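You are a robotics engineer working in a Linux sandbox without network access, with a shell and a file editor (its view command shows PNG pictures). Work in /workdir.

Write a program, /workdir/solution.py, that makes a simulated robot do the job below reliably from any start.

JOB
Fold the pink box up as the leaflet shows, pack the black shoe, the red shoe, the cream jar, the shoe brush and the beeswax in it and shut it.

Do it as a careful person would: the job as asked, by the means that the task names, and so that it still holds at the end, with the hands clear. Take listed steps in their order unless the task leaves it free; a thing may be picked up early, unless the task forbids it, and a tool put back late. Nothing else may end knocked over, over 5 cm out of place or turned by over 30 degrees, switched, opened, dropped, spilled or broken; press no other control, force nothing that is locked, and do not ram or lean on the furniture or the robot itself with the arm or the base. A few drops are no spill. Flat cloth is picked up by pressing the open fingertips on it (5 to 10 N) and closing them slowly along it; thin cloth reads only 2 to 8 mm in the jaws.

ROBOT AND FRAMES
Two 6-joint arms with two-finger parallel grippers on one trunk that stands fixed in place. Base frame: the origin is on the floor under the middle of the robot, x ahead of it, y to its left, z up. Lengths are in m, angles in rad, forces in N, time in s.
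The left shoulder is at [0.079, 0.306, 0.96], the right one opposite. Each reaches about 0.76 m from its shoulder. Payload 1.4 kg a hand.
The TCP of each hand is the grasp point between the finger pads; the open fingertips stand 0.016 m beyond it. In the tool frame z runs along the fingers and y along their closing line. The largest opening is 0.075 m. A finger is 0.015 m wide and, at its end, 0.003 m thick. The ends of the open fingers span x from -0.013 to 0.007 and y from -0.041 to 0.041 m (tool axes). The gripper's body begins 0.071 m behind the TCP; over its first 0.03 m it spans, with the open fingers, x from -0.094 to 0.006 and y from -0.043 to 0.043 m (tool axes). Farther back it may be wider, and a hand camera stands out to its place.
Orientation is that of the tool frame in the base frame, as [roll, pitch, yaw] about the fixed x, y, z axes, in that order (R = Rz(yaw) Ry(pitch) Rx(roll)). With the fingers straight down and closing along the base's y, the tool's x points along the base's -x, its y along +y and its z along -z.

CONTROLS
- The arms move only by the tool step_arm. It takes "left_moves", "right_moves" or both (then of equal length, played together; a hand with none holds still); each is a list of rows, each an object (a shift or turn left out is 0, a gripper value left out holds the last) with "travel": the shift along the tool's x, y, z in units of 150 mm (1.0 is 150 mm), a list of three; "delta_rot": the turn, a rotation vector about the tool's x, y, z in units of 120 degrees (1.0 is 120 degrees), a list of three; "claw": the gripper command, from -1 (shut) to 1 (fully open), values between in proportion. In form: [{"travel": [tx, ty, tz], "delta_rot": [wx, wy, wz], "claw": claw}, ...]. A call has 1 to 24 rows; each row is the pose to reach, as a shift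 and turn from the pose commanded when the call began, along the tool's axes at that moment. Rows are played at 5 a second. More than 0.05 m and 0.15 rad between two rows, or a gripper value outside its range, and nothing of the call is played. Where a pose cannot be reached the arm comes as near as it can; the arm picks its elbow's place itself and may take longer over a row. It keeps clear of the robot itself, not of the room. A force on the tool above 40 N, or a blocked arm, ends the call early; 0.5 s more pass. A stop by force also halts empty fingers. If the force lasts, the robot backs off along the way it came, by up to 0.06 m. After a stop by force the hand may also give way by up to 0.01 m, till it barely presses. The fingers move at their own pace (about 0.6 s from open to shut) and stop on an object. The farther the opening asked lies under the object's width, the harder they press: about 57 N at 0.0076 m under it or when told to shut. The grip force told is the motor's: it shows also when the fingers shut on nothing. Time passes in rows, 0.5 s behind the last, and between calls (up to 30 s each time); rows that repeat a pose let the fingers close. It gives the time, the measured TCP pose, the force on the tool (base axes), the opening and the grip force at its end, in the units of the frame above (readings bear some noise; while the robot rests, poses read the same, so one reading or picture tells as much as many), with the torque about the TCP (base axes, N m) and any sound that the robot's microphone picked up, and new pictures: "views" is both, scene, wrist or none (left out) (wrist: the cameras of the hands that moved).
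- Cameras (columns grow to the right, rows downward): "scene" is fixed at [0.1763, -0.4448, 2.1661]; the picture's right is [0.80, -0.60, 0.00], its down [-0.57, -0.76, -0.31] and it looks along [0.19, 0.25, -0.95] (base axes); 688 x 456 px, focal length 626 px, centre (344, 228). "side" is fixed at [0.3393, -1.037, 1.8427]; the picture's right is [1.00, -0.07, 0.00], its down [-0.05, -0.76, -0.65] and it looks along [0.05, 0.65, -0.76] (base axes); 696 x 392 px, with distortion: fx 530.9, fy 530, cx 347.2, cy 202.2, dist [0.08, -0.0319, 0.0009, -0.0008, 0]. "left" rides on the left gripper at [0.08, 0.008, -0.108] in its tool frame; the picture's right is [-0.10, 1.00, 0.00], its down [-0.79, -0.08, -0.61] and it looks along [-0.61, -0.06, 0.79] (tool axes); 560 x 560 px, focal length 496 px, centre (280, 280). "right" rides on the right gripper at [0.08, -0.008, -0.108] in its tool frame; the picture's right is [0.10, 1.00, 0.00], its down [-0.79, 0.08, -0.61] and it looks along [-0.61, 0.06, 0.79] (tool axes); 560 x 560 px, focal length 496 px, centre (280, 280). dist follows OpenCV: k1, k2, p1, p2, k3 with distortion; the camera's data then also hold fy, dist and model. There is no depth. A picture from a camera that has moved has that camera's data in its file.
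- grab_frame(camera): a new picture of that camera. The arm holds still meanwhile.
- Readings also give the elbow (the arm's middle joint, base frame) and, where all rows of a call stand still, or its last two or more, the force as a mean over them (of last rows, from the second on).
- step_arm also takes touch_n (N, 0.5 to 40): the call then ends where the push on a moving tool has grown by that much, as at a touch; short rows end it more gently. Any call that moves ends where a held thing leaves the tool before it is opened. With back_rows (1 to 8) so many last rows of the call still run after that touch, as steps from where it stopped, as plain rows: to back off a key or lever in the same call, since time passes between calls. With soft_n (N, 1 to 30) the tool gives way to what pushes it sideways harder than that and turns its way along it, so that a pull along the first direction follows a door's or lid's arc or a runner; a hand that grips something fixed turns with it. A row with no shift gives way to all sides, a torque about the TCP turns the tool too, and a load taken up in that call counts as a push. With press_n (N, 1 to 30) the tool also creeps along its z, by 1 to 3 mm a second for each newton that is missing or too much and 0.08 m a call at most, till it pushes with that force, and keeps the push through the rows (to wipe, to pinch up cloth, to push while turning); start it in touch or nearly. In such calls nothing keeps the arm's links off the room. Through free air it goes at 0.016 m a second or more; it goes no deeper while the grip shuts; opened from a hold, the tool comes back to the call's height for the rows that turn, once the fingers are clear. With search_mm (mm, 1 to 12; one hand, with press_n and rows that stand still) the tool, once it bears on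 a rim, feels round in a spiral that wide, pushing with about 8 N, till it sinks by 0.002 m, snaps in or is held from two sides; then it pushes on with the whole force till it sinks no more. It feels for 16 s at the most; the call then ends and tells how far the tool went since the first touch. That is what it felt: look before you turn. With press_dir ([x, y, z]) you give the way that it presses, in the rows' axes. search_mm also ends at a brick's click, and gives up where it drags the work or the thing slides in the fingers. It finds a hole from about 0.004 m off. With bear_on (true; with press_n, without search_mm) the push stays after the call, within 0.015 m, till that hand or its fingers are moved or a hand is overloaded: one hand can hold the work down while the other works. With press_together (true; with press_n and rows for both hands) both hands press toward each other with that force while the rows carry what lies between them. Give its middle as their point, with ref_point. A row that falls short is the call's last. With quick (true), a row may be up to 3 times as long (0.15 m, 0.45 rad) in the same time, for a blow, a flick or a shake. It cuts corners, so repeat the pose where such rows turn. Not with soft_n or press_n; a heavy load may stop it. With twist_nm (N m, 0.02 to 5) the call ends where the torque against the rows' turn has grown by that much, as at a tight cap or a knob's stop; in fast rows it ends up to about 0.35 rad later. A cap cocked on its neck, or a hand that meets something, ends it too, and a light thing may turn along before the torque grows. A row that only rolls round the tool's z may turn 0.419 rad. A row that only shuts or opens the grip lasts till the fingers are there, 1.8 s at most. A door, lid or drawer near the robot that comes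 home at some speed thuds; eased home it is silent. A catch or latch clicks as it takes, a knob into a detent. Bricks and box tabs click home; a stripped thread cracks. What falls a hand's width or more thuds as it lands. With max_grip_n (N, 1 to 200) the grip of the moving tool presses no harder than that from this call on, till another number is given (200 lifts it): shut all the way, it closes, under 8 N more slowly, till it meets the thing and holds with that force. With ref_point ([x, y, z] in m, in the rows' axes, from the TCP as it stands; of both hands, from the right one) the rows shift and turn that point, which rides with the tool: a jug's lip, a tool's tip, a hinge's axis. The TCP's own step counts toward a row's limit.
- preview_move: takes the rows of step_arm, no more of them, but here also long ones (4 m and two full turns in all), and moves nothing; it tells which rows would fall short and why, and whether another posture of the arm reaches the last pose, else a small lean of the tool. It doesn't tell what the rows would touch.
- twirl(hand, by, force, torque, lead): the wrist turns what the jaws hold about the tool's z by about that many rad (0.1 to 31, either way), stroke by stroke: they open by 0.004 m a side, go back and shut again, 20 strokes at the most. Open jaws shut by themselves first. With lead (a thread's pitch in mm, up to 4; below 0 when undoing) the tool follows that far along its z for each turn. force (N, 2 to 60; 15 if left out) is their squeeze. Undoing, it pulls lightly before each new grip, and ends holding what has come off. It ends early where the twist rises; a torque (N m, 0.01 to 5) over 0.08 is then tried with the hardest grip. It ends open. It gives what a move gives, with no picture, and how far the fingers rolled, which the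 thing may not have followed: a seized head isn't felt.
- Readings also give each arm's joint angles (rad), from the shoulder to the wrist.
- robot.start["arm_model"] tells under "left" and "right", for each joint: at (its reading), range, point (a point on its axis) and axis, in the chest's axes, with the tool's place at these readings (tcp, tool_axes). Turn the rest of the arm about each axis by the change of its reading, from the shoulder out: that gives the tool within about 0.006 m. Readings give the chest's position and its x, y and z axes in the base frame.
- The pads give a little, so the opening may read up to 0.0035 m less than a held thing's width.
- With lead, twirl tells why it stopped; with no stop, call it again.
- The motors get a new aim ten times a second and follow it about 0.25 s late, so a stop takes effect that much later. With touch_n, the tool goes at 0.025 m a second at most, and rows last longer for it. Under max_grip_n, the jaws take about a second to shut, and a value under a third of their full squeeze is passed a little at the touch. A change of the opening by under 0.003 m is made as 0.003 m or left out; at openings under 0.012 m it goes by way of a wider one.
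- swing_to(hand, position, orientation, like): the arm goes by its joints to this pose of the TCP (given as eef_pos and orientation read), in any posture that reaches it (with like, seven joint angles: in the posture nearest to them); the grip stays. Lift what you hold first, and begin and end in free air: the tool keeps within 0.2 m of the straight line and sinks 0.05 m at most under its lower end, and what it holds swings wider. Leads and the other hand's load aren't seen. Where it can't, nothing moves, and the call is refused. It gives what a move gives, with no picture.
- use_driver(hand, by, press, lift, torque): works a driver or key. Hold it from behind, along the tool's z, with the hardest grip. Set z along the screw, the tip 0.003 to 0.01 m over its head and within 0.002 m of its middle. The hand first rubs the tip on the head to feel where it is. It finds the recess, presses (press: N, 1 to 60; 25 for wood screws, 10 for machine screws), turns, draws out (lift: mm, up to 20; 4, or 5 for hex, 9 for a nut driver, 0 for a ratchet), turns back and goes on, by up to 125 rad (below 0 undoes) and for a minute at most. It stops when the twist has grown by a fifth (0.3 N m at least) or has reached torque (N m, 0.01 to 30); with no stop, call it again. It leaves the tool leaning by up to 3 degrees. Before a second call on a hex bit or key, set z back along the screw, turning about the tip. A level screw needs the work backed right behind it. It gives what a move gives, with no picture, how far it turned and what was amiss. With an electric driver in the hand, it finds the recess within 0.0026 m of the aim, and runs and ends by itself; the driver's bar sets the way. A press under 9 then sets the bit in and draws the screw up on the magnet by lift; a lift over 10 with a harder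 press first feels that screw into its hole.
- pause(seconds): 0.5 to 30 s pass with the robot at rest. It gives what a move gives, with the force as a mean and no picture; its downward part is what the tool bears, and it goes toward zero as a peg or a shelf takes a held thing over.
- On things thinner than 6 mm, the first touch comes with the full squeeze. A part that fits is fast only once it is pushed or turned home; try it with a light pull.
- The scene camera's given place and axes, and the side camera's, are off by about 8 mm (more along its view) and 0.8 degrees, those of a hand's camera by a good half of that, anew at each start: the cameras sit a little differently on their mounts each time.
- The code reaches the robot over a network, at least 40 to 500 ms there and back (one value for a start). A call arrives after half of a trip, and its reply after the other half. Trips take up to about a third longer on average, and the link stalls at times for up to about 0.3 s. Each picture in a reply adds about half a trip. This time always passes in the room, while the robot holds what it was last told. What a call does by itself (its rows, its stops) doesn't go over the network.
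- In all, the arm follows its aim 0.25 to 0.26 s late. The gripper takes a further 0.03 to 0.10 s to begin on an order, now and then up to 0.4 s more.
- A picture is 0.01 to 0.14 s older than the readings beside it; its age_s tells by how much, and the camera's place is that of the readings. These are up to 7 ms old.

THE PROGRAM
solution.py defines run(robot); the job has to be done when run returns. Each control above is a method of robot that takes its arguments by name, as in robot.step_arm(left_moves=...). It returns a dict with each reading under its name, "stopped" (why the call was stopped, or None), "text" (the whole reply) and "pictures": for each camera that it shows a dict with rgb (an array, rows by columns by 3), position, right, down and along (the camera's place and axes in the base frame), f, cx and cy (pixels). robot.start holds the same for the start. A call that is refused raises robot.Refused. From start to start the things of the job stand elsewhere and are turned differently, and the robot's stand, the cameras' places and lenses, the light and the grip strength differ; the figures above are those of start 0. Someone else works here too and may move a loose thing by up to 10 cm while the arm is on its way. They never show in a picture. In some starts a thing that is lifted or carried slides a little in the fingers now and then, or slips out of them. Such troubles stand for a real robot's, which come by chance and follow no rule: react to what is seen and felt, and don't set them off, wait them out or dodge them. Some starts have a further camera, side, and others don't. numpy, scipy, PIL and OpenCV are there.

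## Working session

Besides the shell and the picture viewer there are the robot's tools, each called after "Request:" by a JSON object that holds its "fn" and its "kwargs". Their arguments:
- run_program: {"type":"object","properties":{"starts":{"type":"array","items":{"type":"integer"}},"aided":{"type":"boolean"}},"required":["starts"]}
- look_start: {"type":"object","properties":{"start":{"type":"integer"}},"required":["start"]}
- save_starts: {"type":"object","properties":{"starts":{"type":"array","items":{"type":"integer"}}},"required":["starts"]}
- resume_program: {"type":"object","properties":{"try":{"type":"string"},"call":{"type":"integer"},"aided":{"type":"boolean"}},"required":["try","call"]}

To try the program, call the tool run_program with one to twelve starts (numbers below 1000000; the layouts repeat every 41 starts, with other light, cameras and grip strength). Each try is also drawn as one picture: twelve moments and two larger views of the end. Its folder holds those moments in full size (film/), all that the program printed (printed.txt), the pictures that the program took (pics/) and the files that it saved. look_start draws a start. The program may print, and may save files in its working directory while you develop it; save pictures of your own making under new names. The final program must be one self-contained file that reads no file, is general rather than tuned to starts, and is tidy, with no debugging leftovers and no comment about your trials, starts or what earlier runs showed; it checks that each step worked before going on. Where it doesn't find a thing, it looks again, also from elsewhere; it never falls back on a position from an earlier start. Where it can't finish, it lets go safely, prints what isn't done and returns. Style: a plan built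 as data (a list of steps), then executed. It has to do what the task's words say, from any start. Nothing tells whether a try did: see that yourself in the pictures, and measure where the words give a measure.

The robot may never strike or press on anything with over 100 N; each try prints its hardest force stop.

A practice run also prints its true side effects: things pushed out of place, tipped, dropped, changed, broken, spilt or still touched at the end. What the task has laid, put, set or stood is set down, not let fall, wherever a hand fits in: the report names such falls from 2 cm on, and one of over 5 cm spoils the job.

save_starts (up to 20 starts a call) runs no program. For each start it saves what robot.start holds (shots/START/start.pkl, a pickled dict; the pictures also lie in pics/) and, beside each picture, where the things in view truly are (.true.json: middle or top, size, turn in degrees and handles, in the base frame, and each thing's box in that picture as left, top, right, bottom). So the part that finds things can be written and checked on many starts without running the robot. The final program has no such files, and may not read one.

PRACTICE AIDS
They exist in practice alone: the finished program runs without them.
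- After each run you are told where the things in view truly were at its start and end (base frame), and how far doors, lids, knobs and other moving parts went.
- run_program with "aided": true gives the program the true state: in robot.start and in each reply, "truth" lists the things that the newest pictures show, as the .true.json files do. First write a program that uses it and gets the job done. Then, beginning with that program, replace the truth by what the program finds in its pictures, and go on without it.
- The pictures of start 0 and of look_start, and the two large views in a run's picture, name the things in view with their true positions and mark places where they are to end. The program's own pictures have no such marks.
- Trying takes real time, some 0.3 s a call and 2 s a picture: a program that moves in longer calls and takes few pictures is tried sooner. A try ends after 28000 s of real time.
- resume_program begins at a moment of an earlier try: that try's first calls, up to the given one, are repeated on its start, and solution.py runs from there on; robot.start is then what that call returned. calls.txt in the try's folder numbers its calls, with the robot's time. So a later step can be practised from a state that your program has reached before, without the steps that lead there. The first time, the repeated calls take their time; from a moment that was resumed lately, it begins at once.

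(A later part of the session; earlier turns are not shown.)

View /workdir/v/a.png

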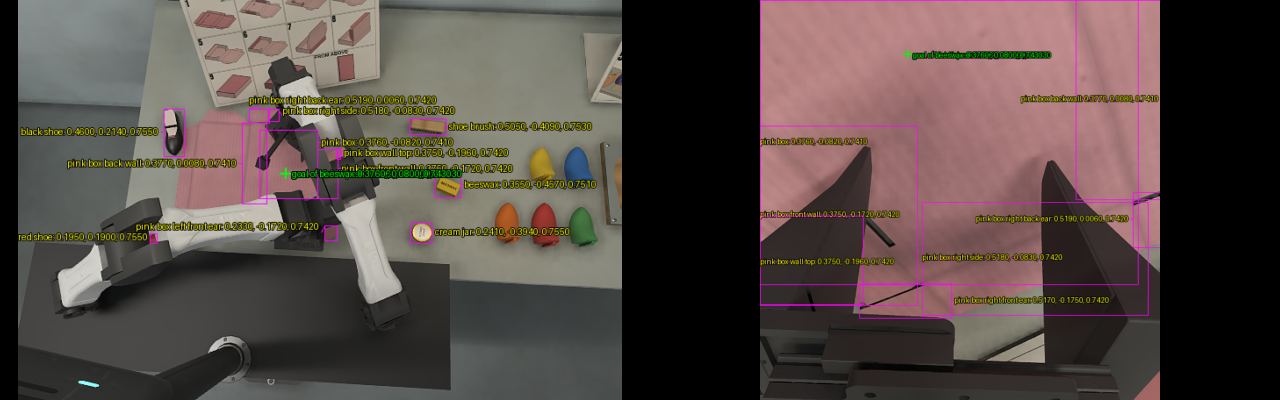

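```bash
cd /workdir && cat x3.py; cat off5.py
```

```text
def run(robot):
    cell = begin(robot); arm = cell.arms['right']; L = cell.arms['left']; rng = np.random.default_rng(0); D = []
    def probe(T, kind):
        way = inverse(forward('right', arm.command)) @ T
        t = robot.preview_move(right_moves=[{"travel": (way[:3,3]/150).tolist(), "delta_rot": (turn_of(way)/120).tolist()}])['text']
        D.append((kind, solve('right', T)[0], L.command.copy(), t))
    def rand(h, p, tilt):
        while True:
            T = shift(*p()); T = T @ upright(h, T[:3,3], rng.uniform(-tilt*.6, tilt), rng.uniform(-tilt, tilt), rng.uniform(-115, 115))
            if solve(h, T)[1] > 0.05: return T
    arm.swing(Pose(shift(380, -330, 950) @ DOWN))
    for i in range(500): probe(rand('right', lambda: rng.uniform((170,-450,745), (340,80,880)), 50), 'body')
    for k in range(10):
        while True:
            T = rand('left', lambda: rng.uniform((330,-80,860), (450,80,870)), 30)
            try: L.swing(Pose(T, (75, 0)[k % 2])); break
            except robot.Refused: pass
        for i in range(80):
            def p():
                while True:
                    d = rng.uniform((-200,-260,-30), (200,0,50))
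                    if 70 < np.linalg.norm(d) < 260 and T[0,3]+d[0] > 300: return T[:3,3]+d
            probe(rand('right', p, 40), 'arm%d' % (k % 2))
    pickle.dump(D, open('probes.pkl', 'wb'))
exec(open('dry.py').read()); exec(open('x2.py').read())
for x in (330,360,390,420,450):
  for y in (-90,):
    w.state[:3]=x,y,0; print('--',x,y)
    for name, spots in (('left side', (-40, 0, 40)), ('right side', (-40, 0, 40)), ('left wing', (-20, 0, 20)), ('right wing', (-20, 0, 20)),('lid flap',(-60,0,60)),('inner wall',(-60,0,60))): choose(cell,name,spots)
```

```bash
cd /workdir && python3 - <<'E'
import pickle,re,collections
D=pickle.load(open('runs/041_start21/probes.pkl','rb'))
c=collections.Counter((k[:3],re.sub(r'[\d.]+','#',t)[:260]) for k,_,_,t in D)
for k,v in c.most_common(12): print(v,k)
E
cat > y3.py <<'E'
def run(robot):
    cell = begin(robot); arm = cell.arms['right']; L = cell.arms['left']; rng = np.random.default_rng(1); D = []
    def rand(h, lo, hi, tilt):
        while True:
            T = shift(*rng.uniform(lo, hi)); T = T @ upright(h, T[:3,3], rng.uniform(-tilt*.6, tilt), rng.uniform(-tilt, tilt), rng.uniform(-115, 115))
            q, m = solve(h, T)
            if m > 0.05 and beam_clearance(balls(h, q, 75)) > 12: return T, q
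    def dense(h, q, g):
        f = links(h, q); return np.r_[balls(h, q, g), [apply(f[2], (x, 0, x*.3)) for x in (0, 35, 100, 160, 220)], [apply(f[1], (0, 0, z)) for z in (100, 160, 220)]]
    R = np.r_[RADII, [40]*8]
    for k in range(44):
        arm.swing(Pose(shift(330, -420, 900) @ DOWN, (75, 0, 40)[k % 3]))
        while True:
            T, q = rand('left', (230,-150,800), (520,100,840), 32)
            if hand_height(T, 75) < 30 or apply(links('left', q)[4], (0,0,0))[0] > 560: continue
            try: L.swing(Pose(T, (75, 0)[k % 2])); break
            except robot.Refused: pass
        B = dense('left', L.command, L.goal.gap); n = 0
        for i in range(3000):
            T, q = rand('right', (220,-220,730), (540,120,850), 42)
            c = (np.linalg.norm(dense('right', q, arm.goal.gap)[:,None]-B, axis=2)-R[:,None]-R).min()
            if not -15 < c < 30: continue
            way = inverse(forward('right', arm.command)) @ T
            t = robot.preview_move(right_moves=[{"travel": (way[:3,3]/150).tolist(), "delta_rot": (turn_of(way)/120).tolist()}])['text']
            D.append((q, arm.goal.gap, L.command.copy(), L.joints(), L.goal.gap, t)); n += 1
            if n == 70: break
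    pickle.dump(D, open('probes.pkl', 'wb')); print(len(D))
E
./mk.sh y3.py runs/038_start7/ck_slid.pkl
```

```text
451 ('arm', 'every row is in reach')
326 ('bod', 'every row is in reach')
84 ('bod', "right hand would fall short: row # (row #: the arm would meet the robot's body; short by # m and # rad; no clear posture reaches the last pose from here)")
83 ('arm', 'right hand would fall short: row # (row #: the arm would meet the other arm; short by # m and # rad; no clear posture reaches the last pose from here; it does with the tool turned by [#, #, #] rad about the base axes)')
80 ('arm', 'right hand would fall short: row # (row #: the arm would meet the other arm; short by # m and # rad; no clear posture reaches the last pose from here)')
46 ('bod', "right hand would fall short: row # (row #: the arm would meet the robot's body; short by # m and # rad; no clear posture reaches the last pose from here; it does with the tool turned by [-#, #, -#] rad about the base axes)")
42 ('arm', 'right hand would fall short: row # (row #: the arm would meet the other arm; short by # m and # rad; no clear posture reaches the last pose from here; it does with the tool turned by [#, #, -#] rad about the base axes)')
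42 ('arm', 'right hand would fall short: row # (row #: the arm would meet the other arm; short by # m and # rad; no clear posture reaches the last pose from here; it does with the tool turned by [#, -#, #] rad about the base axes)')
29 ('arm', 'right hand would fall short: row # (row #: the arm would meet the other arm; short by # m and # rad; another posture of the arm reaches the last pose)')
21 ('arm', 'right hand would fall short: row # (row #: the arm would meet the other arm; short by # m and # rad; no clear posture reaches the last pose from here; it does with the tool turned by [#, -#, -#] rad about the base axes)')
20 ('bod', "right hand would fall short: row # (row #: the arm would meet the robot's body; short by # m and # rad; no clear posture reaches the last pose from here; it does with the tool turned by [-#, #, #] rad about the base axes)")
18 ('arm', 'right hand would fall short: row # (row #: the arm would meet the other arm; short by # m and # rad; no clear posture reaches the last pose from here; it does with the tool turned by [-#, #, -#] rad about the base axes)')
call 45
```

Request:
{"fn": "resume_program", "kwargs": {"try": "038_start7", "call": 45}}

```text
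refused: call: 1 to 44 in that try
```

Request:
{"fn": "resume_program", "kwargs": {"try": "038_start7", "call": 44}}

```text
start 7: the program crashed; ended at 799 s after 2738 calls; force stops 0; side effects: none; picture: runs/054_start7/film.png
truly, at the start (base frame, m): pink box middle [0.485, -0.169, 0.741], turned 12.0 degrees; black shoe middle [0.36, 0.208, 0.755], turned -85.0 degrees; pink box inside top [0.485, -0.168, 0.743], turned 12.0 degrees; red shoe middle [0.583, 0.215, 0.755], turned 178.0 degrees; cream jar middle [0.438, -0.402, 0.755], turned 103.0 degrees; shoe brush middle [0.62, -0.454, 0.753], turned -61.0 degrees; beeswax middle [0.522, -0.384, 0.751], turned 82.0 degrees; pink box left lid wing middle [0.319, -0.024, 0.741], turned to 0.0 degrees (shut 90.0, open 0.0); pink box left back ear middle [0.328, -0.112, 0.741], turned to 0.0 degrees (shut 90.0, open 0.0); pink box lid middle [0.449, 0.001, 0.741], turned to 0.0 degrees (shut 90.0, open 0.0); pink box lid flap middle [0.432, 0.08, 0.741], turned to 0.0 degrees (shut 90.0, open 0.0); pink box back wall middle [0.466, -0.081, 0.741], turned to -0.0 degrees (shut 90.0, open 0.0); pink box left side middle [0.346, -0.199, 0.741], turned to 0.0 degrees (shut 90.0, open 0.0); orange last forepart middle [0.376, -0.595, 0.767], turned -90.0 degrees; red last forepart middle [0.377, -0.68, 0.767], turned -90.0 degrees; pink box right lid wing middle [0.577, 0.031, 0.741], turned to 0.0 degrees (shut 90.0, open 0.0)
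truly, at the end (base frame, m): pink box middle [0.383, -0.114, 0.741], turned 3.0 degrees; black shoe middle [0.36, 0.208, 0.755], turned -85.0 degrees; pink box inside top [0.383, -0.112, 0.743], turned 3.0 degrees; red shoe middle [0.583, 0.215, 0.755], turned 178.0 degrees; cream jar middle [0.438, -0.402, 0.755], turned 103.0 degrees; shoe brush middle [0.62, -0.454, 0.753], turned -61.0 degrees; beeswax middle [0.522, -0.384, 0.751], turned 82.0 degrees; pink box lid middle [0.375, 0.06, 0.742], turned to -0.0 degrees (shut 90.0, open 0.0); pink box back wall middle [0.379, -0.024, 0.742], turned to 0.0 degrees (shut 90.0, open 0.0); pink box lid flap middle [0.371, 0.14, 0.741], turned to -0.0 degrees (shut 90.0, open 0.0); pink box left lid wing middle [0.243, 0.057, 0.742], turned to 0.0 degrees (shut 90.0, open 0.0); pink box left back ear middle [0.237, -0.032, 0.742], turned to 0.3 degrees (shut 90.0, open 0.0); pink box right lid wing middle [0.507, 0.069, 0.742], turned to 0.0 degrees (shut 90.0, open 0.0); pink box right back ear middle [0.521, -0.018, 0.742], turned to 0.3 degrees (shut 90.0, open 0.0); pink box left side middle [0.241, -0.121, 0.742], turned to 0.1 degrees (shut 90.0, open 0.0); orange last forepart middle [0.376, -0.595, 0.767], turned -90.0 degrees
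truly, parts that move: pink box left lid wing turns from 90 (shut) to 0 (open) degrees: 0 at the start, 0 to 0 on the way, 0 at the end; pink box left back ear turns from 90 (shut) to 0 (open) degrees: 0 at the start, 0 to 0.3 on the way, 0.3 at the end; pink box lid turns from 90 (shut) to 0 (open) degrees: 0 at the start, 0 to 0 on the way, -0 at the end; pink box lid flap turns from 90 (shut) to 0 (open) degrees: 0 at the start, 0 to 0 on the way, -0 at the end; pink box back wall turns from 90 (shut) to 0 (open) degrees: -0 at the start, -0 to -0 on the way, 0 at the end; pink box left side turns from 90 (shut) to 0 (open) degrees: 0 at the start, 0 to 0.1 on the way, 0.1 at the end; pink box right lid wing turns from 90 (shut) to 0 (open) degrees: 0 at the start, 0 to 0 on the way, 0 at the end; pink box left front ear turns from 90 (shut) to 0 (open) degrees: 0 at the start, 0 to 0 on the way, 0 at the end
Traceback (most recent call last):
  File "solution.py", line 1096, in run
    try: L.swing(Pose(T, (75, 0)[k % 2])); break
         ~~~~~~~^^^^^^^^^^^^^^^^^^^^^^^^^
  File "solution.py", line 350, in swing
    raise Stuck(f"the {self.hand} arm cannot reach its place")
<run_path>.Stuck: the left arm cannot reach its place
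```

```bash
cd /workdir && sed -i 's/except robot.Refused: pass/except (robot.Refused, Stuck): pass/; s/^    pickle.dump(D, open/        pickle.dump(D, open/; s/; print(len(D))//' y3.py && ./mk.sh y3.py runs/038_start7/ck_slid.pkl
```

```text
call 45
```

Request:
{"fn": "resume_program", "kwargs": {"try": "038_start7", "call": 44, "aided": true}}

```text
start 7: the program ran to its end; ended at 937 s after 3254 calls; force stops 0; side effects: none; picture: runs/055_start7/film.png
truly, at the start (base frame, m): pink box middle [0.485, -0.169, 0.741], turned 12.0 degrees; black shoe middle [0.36, 0.208, 0.755], turned -85.0 degrees; pink box inside top [0.485, -0.168, 0.743], turned 12.0 degrees; red shoe middle [0.583, 0.215, 0.755], turned 178.0 degrees; cream jar middle [0.438, -0.402, 0.755], turned 103.0 degrees; shoe brush middle [0.62, -0.454, 0.753], turned -61.0 degrees; beeswax middle [0.522, -0.384, 0.751], turned 82.0 degrees; pink box left lid wing middle [0.319, -0.024, 0.741], turned to 0.0 degrees (shut 90.0, open 0.0); pink box left back ear middle [0.328, -0.112, 0.741], turned to 0.0 degrees (shut 90.0, open 0.0); pink box lid middle [0.449, 0.001, 0.741], turned to 0.0 degrees (shut 90.0, open 0.0); pink box lid flap middle [0.432, 0.08, 0.741], turned to 0.0 degrees (shut 90.0, open 0.0); pink box back wall middle [0.466, -0.081, 0.741], turned to -0.0 degrees (shut 90.0, open 0.0); pink box left side middle [0.346, -0.199, 0.741], turned to 0.0 degrees (shut 90.0, open 0.0); orange last forepart middle [0.376, -0.595, 0.767], turned -90.0 degrees; red last forepart middle [0.377, -0.68, 0.767], turned -90.0 degrees; pink box right lid wing middle [0.577, 0.031, 0.741], turned to 0.0 degrees (shut 90.0, open 0.0)
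truly, at the end (base frame, m): pink box middle [0.383, -0.114, 0.741], turned 3.0 degrees; black shoe middle [0.36, 0.208, 0.755], turned -85.0 degrees; pink box inside top [0.383, -0.112, 0.743], turned 3.0 degrees; red shoe middle [0.583, 0.215, 0.755], turned 178.0 degrees; cream jar middle [0.438, -0.402, 0.755], turned 103.0 degrees; shoe brush middle [0.62, -0.454, 0.753], turned -61.0 degrees; beeswax middle [0.522, -0.384, 0.751], turned 82.0 degrees; pink box lid middle [0.375, 0.06, 0.742], turned to -0.0 degrees (shut 90.0, open 0.0); pink box lid flap middle [0.371, 0.14, 0.741], turned to -0.0 degrees (shut 90.0, open 0.0); pink box back wall middle [0.379, -0.024, 0.742], turned to 0.0 degrees (shut 90.0, open 0.0); pink box right lid wing middle [0.507, 0.069, 0.742], turned to 0.0 degrees (shut 90.0, open 0.0); pink box right back ear middle [0.521, -0.018, 0.742], turned to 0.3 degrees (shut 90.0, open 0.0); pink box left lid wing middle [0.243, 0.057, 0.742], turned to 0.0 degrees (shut 90.0, open 0.0); pink box left back ear middle [0.237, -0.032, 0.742], turned to 0.3 degrees (shut 90.0, open 0.0); pink box right side middle [0.525, -0.107, 0.742], turned to 0.2 degrees (shut 90.0, open 0.0); orange last forepart middle [0.376, -0.595, 0.767], turned -90.0 degrees
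truly, parts that move: pink box left lid wing turns from 90 (shut) to 0 (open) degrees: 0 at the start, 0 to 0 on the way, 0 at the end; pink box left back ear turns from 90 (shut) to 0 (open) degrees: 0 at the start, 0 to 0.3 on the way, 0.3 at the end; pink box lid turns from 90 (shut) to 0 (open) degrees: 0 at the start, 0 to 0 on the way, -0 at the end; pink box lid flap turns from 90 (shut) to 0 (open) degrees: 0 at the start, 0 to 0 on the way, -0 at the end; pink box back wall turns from 90 (shut) to 0 (open) degrees: -0 at the start, -0 to -0 on the way, 0 at the end; pink box left side turns from 90 (shut) to 0 (open) degrees: 0 at the start, 0 to 0.1 on the way, 0.1 at the end; pink box right lid wing turns from 90 (shut) to 0 (open) degrees: 0 at the start, 0 to 0 on the way, 0 at the end; pink box left front ear turns from 90 (shut) to 0 (open) degrees: 0 at the start, 0 to 0 on the way, 0 at the end
```

```bash
cd /workdir && cat > fit1.py <<'E'
exec(open('dry.py').read())
from scipy.optimize import minimize
D=pickle.load(open('runs/055_start7/probes.pkl','rb')); rows=[]
for q,g,Lc,Lq,Lg,t in D:
    if 'every row' in t: y=0
    elif 'other arm' in t and 'no clear posture' in t: y=1
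    else: continue
    rows.append((q,g,Lc,Lg,y))
for i,(k,q,Lc,t) in enumerate(pickle.load(open('runs/041_start21/probes.pkl','rb'))):
    if k=='body': continue
    if 'every row' in t: y=0
    elif 'other arm' in t and 'no clear posture' in t: y=1
    else: continue
    rows.append((q,75,Lc,(75,0)[int(k[3])],y))
Y=np.array([r[4] for r in rows]); print(len(D),len(Y),Y.mean())
FR=np.array([links('right',r[0]) for r in rows]); FL=np.array([links('left',r[2]) for r in rows]); GR=np.array([r[1] for r in rows],float); GL=np.array([r[3] for r in rows],float)
pickle.dump((Y,FR,FL,GR,GL),open('v/probe_frames.pkl','wb'))
c=np.array([(np.linalg.norm(balls('right',r[0],r[1])[:,None]-balls('left',r[2],r[3]),axis=2)-RADII[:,None]-RADII).min() for r in rows])
for lo,hi in ((-99,-15),(-15,-10),(-10,-5),(-5,0),(0,5),(5,10),(10,15),(15,20),(20,30),(30,50),(50,999)):
    m=(c>lo)&(c<=hi); print(lo,hi,m.sum(),'%.2f'%Y[m].mean())
E
python3 fit1.py
```

```text
3080 3528 0.356859410430839
-99 -15 259 1.00
-15 -10 373 0.79
-10 -5 448 0.63
-5 0 404 0.49
0 5 369 0.33
5 10 300 0.18
10 15 283 0.08
15 20 292 0.05
20 30 459 0.01
30 50 118 0.08
50 999 223 0.00
```

```bash
cd /workdir && ls && wc -l src/*.py dev.py
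```

```text
__pycache__
dev.py
dry.py
fit1.py
lib0.py
lib1.py
lib2.py
log.pkl
mk.sh
mont.py
off1.py
off2.py
off3.py
off4.py
off5.py
old
pics
runs
scan1.py
shots
solution.py
src
start0
t0.py
tab.py
top.py
v
x1.py
x2.py
x3.py
x4.py
x5.py
y1.py
y2.py
y3.py
  205 src/a_geom.py
   68 src/b_box.py
  171 src/c_arm.py
  238 src/d_see.py
   74 src/e_start.py
   84 src/f_plan.py
  177 src/g_fold.py
   63 dev.py
 1080 total
```

```bash
cd /workdir && cat src/a_geom.py src/b_box.py
```

```text
"""Fold the pink box from its flat blank, pack five things into it and shut it.

Lengths are in mm and poses are 4x4 matrices. Angles are in degrees, but for joint angles (rad).
"""
import cv2
import numpy as np
from scipy.ndimage import map_coordinates
from scipy.spatial.transform import Rotation

HANDS = ("left", "right")
OTHER = {"left": "right", "right": "left"}
SIDE = {"left": 1, "right": -1}
TABLE = 740.0


class Stuck(Exception):
    """A step cannot be finished."""


# ---------------------------------------------------------------- poses

def shift(x=0.0, y=0.0, z=0.0):
    pose = np.eye(4)
    pose[:3, 3] = x, y, z
    return pose


def _about(i, j, degrees):
    pose = np.eye(4)
    pose[i, i] = pose[j, j] = cos(degrees)
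    pose[j, i] = sin(degrees)
    pose[i, j] = -pose[j, i]
    return pose


def sin(degrees):
    return np.sin(np.radians(degrees))


def cos(degrees):
    return np.cos(np.radians(degrees))


def bearing(x, y):
    return np.degrees(np.arctan2(y, x))


def wrap(degrees, period=360.0):
    return (degrees + period / 2) % period - period / 2


def rx(degrees):
    return _about(1, 2, degrees)


def ry(degrees):
    return _about(2, 0, degrees)


def rz(degrees):
    return _about(0, 1, degrees)


def pose_of(axes, position):
    pose = shift(*position)
    pose[:3, :3] = axes
    return pose


def nudge(six):
    """The pose of a shift (mm) and a rotation vector (degrees)."""
    return pose_of(cv2.Rodrigues(np.radians(six[3:6]))[0], six[:3])


def inverse(pose):
    return pose_of(pose[:3, :3].T, -pose[:3, :3].T @ pose[:3, 3])


def apply(pose, points):
    return np.asarray(points, float) @ pose[:3, :3].T + pose[:3, 3]


def turn_of(pose):
    return Rotation.from_matrix(pose[:3, :3]).as_rotvec(degrees=True)


def blend(a, b, share):
    step = inverse(a) @ b
    return a @ nudge(np.r_[step[:3, 3], turn_of(step)] * share)


def unit(vectors):
    vectors = np.asarray(vectors, float)
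    return vectors / (np.linalg.norm(vectors, axis=-1, keepdims=True) + 1e-12)


# ---------------------------------------------------------------- kinematics

DOWN = ry(180)                      # fingers straight down, closing along y
TIP = 16.0                          # the fingertips' place along the tool's z
OPEN = 75.0
UPPER_ARM, FOREARM, FOREARM_DROP, WRIST = 264.0, 245.0, 60.0, 74.0
FLANGE = ry(90) @ shift(44.0, 0, 166.4)
AXES = (2, 1, 1, 1, 2, 0)
LOW = np.array([-2.58, -1.536, -1.536, -1.536, -1.536, -2.059])
HIGH = np.array([2.58, 2.059, 1.483, 1.536, 1.536, 2.059])
STIFFNESS = np.array([80e3, 80e3, 80e3, 10e3, 10e3, 10e3])      # N mm / rad
FLEX = np.array([0.5, 0.5, 1.0, 15.0, 15.0, 15.0]) * 1e-6       # rad / N mm, unseen by the motors
LOAD_FLEX = 0.4 * FLEX
FRICTION = np.array([0.004, 0.0045, 0.004, 0.005, 0.005, 0.005])  # rad by which a joint trails
LINK_WEIGHTS = ((1, (0, 0, 132), 12.8), (2, (122, 0, 30), 9.8), (3, (0, 0, 0), 4.4),
                (4, (0, 0, 0), 3.9), (6, (-30, 0, -100), 7.4))


def links(hand, q):
    """The frames of the six joints and of the tool."""
    steps = ((60, 300 * SIDE[hand], 960), (20, 0, 0), (0, 0, UPPER_ARM), (FOREARM, 0, FOREARM_DROP),
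             (WRIST, 0, 0), (0, 0, 0))
    frames, frame = [], np.eye(4)
    for step, axis, angle in zip(steps, AXES, np.degrees(q)):
        frame = frame @ shift(*step) @ (rx, ry, rz)[axis](angle)
        frames.append(frame)
    return frames + [frame @ FLANGE]


def forward(hand, q):
    return links(hand, q)[6]


def solve(hand, pose):
    """Joint angles for a tool pose, and how far they lie inside the arm's limits (below 0: out of reach)."""
    wrist = pose @ inverse(FLANGE)
    x, y, z = wrist[:3, 3] - (60, 300 * SIDE[hand], 960)
    swivel = bearing(x, y)
    axes = rz(-swivel) @ wrist
    pitch, yaw = bearing(axes[0, 0], -axes[2, 0]), np.degrees(np.arcsin(np.clip(axes[1, 0], -1, 1)))
    rest = rz(-yaw) @ ry(-pitch) @ axes
    out, up = np.hypot(x, y) - 20 - WRIST * cos(pitch), z + WRIST * sin(pitch)
    span, lower = np.hypot(out, up), np.hypot(FOREARM, FOREARM_DROP)
    bend = np.degrees(np.arccos(np.clip((span ** 2 - UPPER_ARM ** 2 - lower ** 2) / (2 * UPPER_ARM * lower), -1, 1)))
    shoulder = bearing(up, out) - bearing(UPPER_ARM + lower * cos(bend), lower * sin(bend))
    elbow = bend + bearing(FOREARM, FOREARM_DROP) - 90
    q = np.radians([swivel, shoulder, elbow, wrap(pitch - shoulder - elbow), yaw, bearing(rest[1, 1], rest[2, 1])])
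    return q, min(np.minimum(q - LOW, HIGH - q).min(), (UPPER_ARM + lower - 4 - span) / 100)


def torques(frames, point, force, joints=6):
    """The joint torques with which the arm exerts a force at a point."""
    return np.array([np.cross(point - frame[:3, 3], force) @ frame[:3, axis] if i < joints else 0.0
                     for i, (frame, axis) in enumerate(zip(frames, AXES))])


def sag(hand, q):
    """How far the links bend beyond the motors under their own weight."""
    frames = links(hand, q)
    return FLEX * sum(torques(frames, apply(frames[link], centre), (0, 0, -weight), link + 1)
                      for link, centre, weight in LINK_WEIGHTS)


# The arm as balls: link, centre, radius. The jaws' balls are counted from the pad and mirrored.
JAW_BALLS = np.array([(0, 2, 9, 6), (-10, 5, -14, 12), (-38, 11, -47, 12), (0, 12, -50, 13)])
ARM_BALLS = ((6, (-92, 38, -74), 9), (6, (-92, -38, -74), 9), (6, (-42, 38, -82), 13), (6, (-42, -38, -82), 13),
             (6, (-4, 32, -79), 9), (6, (-4, -32, -79), 9), (6, (-88, 0, -74), 10), (6, (-36, 0, -110), 27),
             (6, (-38, 0, -165), 29), (6, (15, 0, -118), 7), (6, (52, 0, -125), 9), (6, (82, 0, -127), 13),
             (3, (4, 0, 0), 46), (3, (72, 0, 68), 37), (3, (41, 0, 29), 40),
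             (2, (191, 0, 58), 38), (2, (131, 0, 54), 38), (2, (70, 0, 40), 38))
RADII = np.r_[JAW_BALLS[:, 3], JAW_BALLS[:, 3], [ball[2] for ball in ARM_BALLS]]
BEAM_FRONT, BEAM_LOW, BEAM_HIGH, BEAM_END = 166.0, 782.0, 870.0, 430.0


def balls(hand, q, gap):
    frames, jaw = links(hand, q), JAW_BALLS[:, :3] + (0, gap / 2, 0)
    return np.r_[apply(frames[6], np.r_[jaw, jaw * (1, -1, 1)]),
                 [apply(frames[link], centre) for link, centre, _ in ARM_BALLS]]


def beam_clearance(centres):
    """How far an arm's balls are from the beam that carries the arms."""
    x, y, z = centres.T
    beyond = np.maximum(np.c_[x - BEAM_FRONT, abs(y) - BEAM_END, np.maximum(BEAM_LOW - z, z - BEAM_HIGH)], 0)
    return (np.linalg.norm(beyond, axis=1) - RADII).min()


# The hand more finely: a finger's far edge and thickness along the tool's z, and the blocks behind the fingers.
FINGER_Z, FINGER_EDGE, FINGER_BACK = (-40, -31, -12, TIP), (-94, -45, -27, -6.3), (24, 15.4, 7.5, 2.7)
BLOCKS = np.array([((-94, -45, -90), (7, 45, -62)), ((-76, -32, -200), (-12, 32, -85)), ((0, -20, -138), (98, 20, -104))])


def hand_clearance(tool, gap, points):
    """How far the hand is from the nearest of the points."""
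    points = apply(inverse(tool), points)
    x, y, z = points[:, 0], abs(points[:, 1]) - gap / 2, points[:, 2]
    finger = np.max([0.75 * (np.interp(z, FINGER_Z, FINGER_EDGE) - x), x - 6.6, -y,
                     y - np.interp(z, FINGER_Z, FINGER_BACK), z - TIP, -70 - z], axis=0)
    blocks = np.maximum(BLOCKS[:, :1] - points, points - BLOCKS[:, 1:]).max(2)
    return min(finger.min(), blocks.min())


def hand_height(tool, gap):
    """How far the hand, its fingers aside, is above the table."""
    knuckles = [(x, side * (gap / 2 + 24), -40) for x in (-94, 6.6) for side in (-1, 1)]
    blocks = np.where(tool[2, :3] > 0, BLOCKS[:, 0], BLOCKS[:, 1])
    return apply(tool, np.r_[knuckles, blocks])[:, 2].min() - TABLE


# ---------------------------------------------------------------- the blank

CARD = 3.0


def _mirrored(half):
    return half + [(-x, y) for x, y in reversed(half)]


def _panels():
    """name: (parent, a point of the crease, bearing away from the crease, outline), all in the flat blank."""
    panels = {
        "base": (None, None, None, _mirrored([(121.5, -70.7), (121.5, 67.4)])),
        "front wall": ("base", (0, -70.7), -90, _mirrored([(121.7, -111.8), (121.7, -70.7)])),
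        "wall top": ("front wall", (0, -111.8), -90, _mirrored([(119, -118.4), (119, -111.8)])),
        "inner wall": ("wall top", (0, -118.4), -90, _mirrored([(116.1, -158.3), (119, -118.4)])),
        "back wall": ("base", (0, 67.4), 90, _mirrored([(121.7, 67.4), (121.7, 108.5)])),
        "lid": ("back wall", (0, 108.5), 90, _mirrored([(117.4, 108.5), (117.4, 236.6)])),
        "lid flap": ("lid", (0, 236.6), 90, _mirrored([(111.9, 236.6), (100.7, 269.1)])),
    }
    for end, sign in (("left", -1), ("right", 1)):
        outward = 90 - 90 * sign
        for name, parent, crease, away, outline in (
                ("side", "base", (121.5, -1.8), outward, [(121.5, -67.4), (162.6, -67.4), (162.6, 63.8), (121.5, 63.8)]),
                ("front ear", end + " side", (142.8, -67.4), -90,
                 [(124.7, -121.2), (150.9, -121.2), (160.9, -101), (160.9, -67.4), (124.7, -67.4)]),
                ("back ear", end + " side", (142.8, 63.8), 90,
                 [(124.7, 63.8), (160.9, 63.8), (160.9, 92), (150.9, 112.2), (124.7, 112.2)]),
                ("wing", "lid", (117.4, 183.0), outward,
                 [(117.4, 114.3), (124.5, 116), (131, 120.7), (138.5, 129.2), (150.3, 149.4), (150.3, 216.9), (117.4, 229.7)]),
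                ("tab", "inner wall", None, None, [(50.6, -161.2), (82.5, -161.2), (84.5, -158.3), (48.6, -158.3)])):
            panels[f"{end} {name}"] = (parent, crease and (sign * crease[0], crease[1]), away,
                                       [(sign * x, y) for x, y in outline[::sign]])
    return panels


PANELS = _panels()
HINGES = [name for name, panel in PANELS.items() if panel[1]]
CREASE = {name: shift(*PANELS[name][1], CARD / 2) @ rz(PANELS[name][2]) for name in HINGES}
UNCREASE = {name: inverse(frame) for name, frame in CREASE.items()}


def _rim(outline, spacing=4.0):
    """Points along a counter-clockwise outline at mid thickness, and the outline's direction there."""
    points, directions = [], []
    for a, b in zip(outline, outline[1:] + outline[:1]):
        a, b = np.array([*a, CARD / 2]), np.array([*b, CARD / 2])
        length = np.linalg.norm(b - a)
        count = int(length // spacing)
        points += [a + (b - a) * (i + 0.5) / count for i in range(count)]
        directions += [(b - a) / length] * count
    return np.array(points), np.array(directions)


RIMS = {name: _rim(panel[3]) for name, panel in PANELS.items()}
SLABS = {name: np.array([(x, y, z) for x, y in panel[3] for z in (0, CARD)]) for name, panel in PANELS.items()}


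def unfold(box, angles):
    """The pose that carries each panel from the flat blank to its place."""
    poses = {}
    for name, (parent, crease, _, _) in PANELS.items():
        poses[name] = poses[parent] if parent else box
        if crease:
            poses[name] = poses[name] @ CREASE[name] @ ry(-angles[name]) @ UNCREASE[name]
    return poses
```

```bash
cd /workdir && cat src/c_arm.py
```

```text
# ---------------------------------------------------------------- arms

class Pose:
    """Where the tool is to be: its true pose, the jaws' opening and the force it exerts at a point of the tool."""

    def __init__(self, tool, gap=None, force=(0, 0, 0), at=(0, 0, TIP)):
        self.tool, self.gap = tool, gap
        self.force, self.at = np.array(force, float), np.array(at, float)

    def toward(self, other, share):
        gap = None if other.gap is None else self.gap + (other.gap - self.gap) * share
        at = other.at if other.force.any() else self.at
        return Pose(blend(self.tool, other.tool, share), gap, self.force + (other.force - self.force) * share, at)


class Arm:
    """One arm, steered in true poses: its calibration, give under load and friction are made up for."""

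    def __init__(self, cell, hand):
        self.cell, self.hand = cell, hand
        self.goal = Pose(self.tool(), self.gap())
        self.command = self.joints()
        self.aim = self.joints()
        self.trail = np.zeros(6)
        self.trim = np.zeros(6)

    def reading(self, name):
        return self.cell.readings[f"{self.hand}_{name}"]

    def read_pose(self):
        return pose_of(Rotation.from_euler("xyz", self.reading("orientation")).as_matrix(),
                       np.array(self.reading("eef_pos")) * 1000)

    def joints(self):
        return solve(self.hand, self.read_pose())[0]

    def gap(self):
        return self.reading("finger_gap") * 1000

    def force(self):
        return np.array(self.reading("ft_force"))

    def bent_joints(self):
        """The joint angles with the links' bend under their weight and under the force asked for."""
        q = self.joints()
        load = self.load(q, self.goal) if hasattr(self, "goal") else 0
        return q + sag(self.hand, q) - LOAD_FLEX * load

    def tool(self):
        world = self.cell.world
        return world.stand(self.hand) @ forward(self.hand, self.bent_joints() + world.offsets(self.hand))

    def load(self, q, pose):
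        frames = links(self.hand, q)
        return torques(frames, apply(frames[6], pose.at), pose.force)

    def push(self):
        """The force that the tool exerts, from how far its joints give way."""
        q = self.joints()
        frames = links(self.hand, q)
        point = apply(frames[6], self.goal.at)
        give = np.array([torques(frames, point, axis) for axis in np.eye(3)]).T / STIFFNESS[:, None]
        return np.linalg.lstsq(give, self.command - self.trail - self.trim - q, rcond=None)[0]

    def plan(self, pose):
        """The readings to expect at a pose, the command that gives them, and the margin to the arm's limits."""
        q, margin = solve(self.hand, inverse(self.cell.world.stand(self.hand)) @ pose.tool)
        load = self.load(q, pose)
        expected = q - self.cell.world.offsets(self.hand) - sag(self.hand, q) + LOAD_FLEX * load
        command = expected + load / STIFFNESS
        return expected, command, min(margin, solve(self.hand, forward(self.hand, command))[1])

    def swing(self, pose):
        """Go by the joints to a pose in free air."""
        expected, command, margin = self.plan(pose)
        if margin < 0:
            raise Stuck(f"the {self.hand} arm cannot reach its place")
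        target, sign = forward(self.hand, command), -SIDE[self.hand]
        like = [sign * command[0], command[1], 0.0, command[2] + np.pi / 2, command[3],
                np.pi / 2 - sign * command[4], sign * command[5]]
        self.cell.call("swing_to", hand=self.hand, position=(target[:3, 3] / 1000).tolist(),
                       orientation=Rotation.from_matrix(target[:3, :3]).as_euler("xyz").tolist(),
                       like=[float(angle) for angle in like])
        self.goal = Pose(pose.tool, self.goal.gap)
        self.command, self.aim = command, command
        self.trail, self.trim = np.zeros(6), np.zeros(6)
        if pose.gap is not None and abs(pose.gap - self.goal.gap) > 0.5:
            self.move(pose)

    def rows(self, poses, step, turn):
        """Cut the way through the poses into rows that the arm can play: (pose, plain command)."""
        rows, last, last_command = [], self.goal, self.aim
        for pose in poses:
            pose = Pose(pose.tool, last.gap if pose.gap is None else pose.gap, pose.force, pose.at)
            _, command, margin = self.plan(pose)
            if margin < 0:
                raise Stuck(f"the {self.hand} arm cannot reach its place")
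            way = inverse(forward(self.hand, last_command)) @ forward(self.hand, command)
            count = int(max(np.linalg.norm(way[:3, 3]) / step, np.linalg.norm(turn_of(way)) / turn)) + 1
            for i in range(1, count + 1):
                between = last.toward(pose, i / count)
                rows.append((between, self.plan(between)[1]))
            last, last_command = pose, command
        return rows

    def encode(self, rows):
        """The rows of one call of step_arm; each joint is led by as much as its friction holds it back."""
        origin, moves = inverse(forward(self.hand, self.command)), []
        for pose, aim in rows:
            self.trail = np.clip(self.trail + 2 * (aim - self.aim), -FRICTION, FRICTION)
            self.goal, self.aim = pose, aim
            self.command = np.clip(aim + self.trail + self.trim, LOW + 0.003, HIGH - 0.003)
            way = origin @ forward(self.hand, self.command)
            moves.append({"travel": (way[:3, 3] / 150).tolist(), "delta_rot": (turn_of(way) / 120).tolist(),
                          "claw": float(np.clip(2 * pose.gap / OPEN - 1, -1, 1))})
        return moves

    def move(self, *poses, step=25.0, turn=6.0, **options):
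        return self.cell.play({self: self.rows(poses, step, turn)}, **options)

    def settle(self, within=0.8):
        """Trim the command in free air till the fingertips stand where they should."""
        for _ in range(4):
            miss = inverse(self.goal.tool) @ self.tool()
            if np.linalg.norm(apply(miss, (0, 0, TIP)) - (0, 0, TIP)) < within and np.linalg.norm(turn_of(miss)) < 0.5:
                return
            error = self.plan(self.goal)[0] - self.joints()
            self.trail = np.clip(self.trail + 4 * error, -FRICTION, FRICTION)
            self.trim = np.clip(self.trim + 0.7 * error, -0.012, 0.012)
            self.move(self.goal)

    def resume(self):
        """Take the arm's measured place as its command, after a call that ended short."""
        self.goal = Pose(np.eye(4), self.goal.gap)
        self.goal.tool = self.tool()
        self.command, self.aim = self.joints(), self.joints()
        self.trail, self.trim = np.zeros(6), np.zeros(6)


class Cell:
    """The robot, its latest readings and what is known of its surroundings."""

    def __init__(self, robot):
        self.robot, self.readings = robot, robot.start
        self.world = World()
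        self.arms = {hand: Arm(self, hand) for hand in HANDS}

    def call(self, name, **arguments):
        reply = getattr(self.robot, name)(**arguments)
        if "left_eef_pos" in reply:
            self.readings = reply
        return reply

    def play(self, rows, **options):
        """Play rows for one arm or both; False if they were cut short."""
        count = max(len(way) for way in rows.values())
        for first in range(0, count, 24):
            moves = {f"{arm.hand}_moves": arm.encode((way + way[-1:] * count)[:count][first:first + 24])
                     for arm, way in rows.items()}
            reply = self.call("step_arm", **moves, **options)
            if reply["stopped"] or "out of reach" in reply["text"]:
                for arm in self.arms.values():
                    arm.resume()
                return False
        return True

    def look(self, camera):
        picture = self.call("grab_frame", camera=camera)["pictures"][camera]
        return View(camera, picture, self.arms.get(camera))
```

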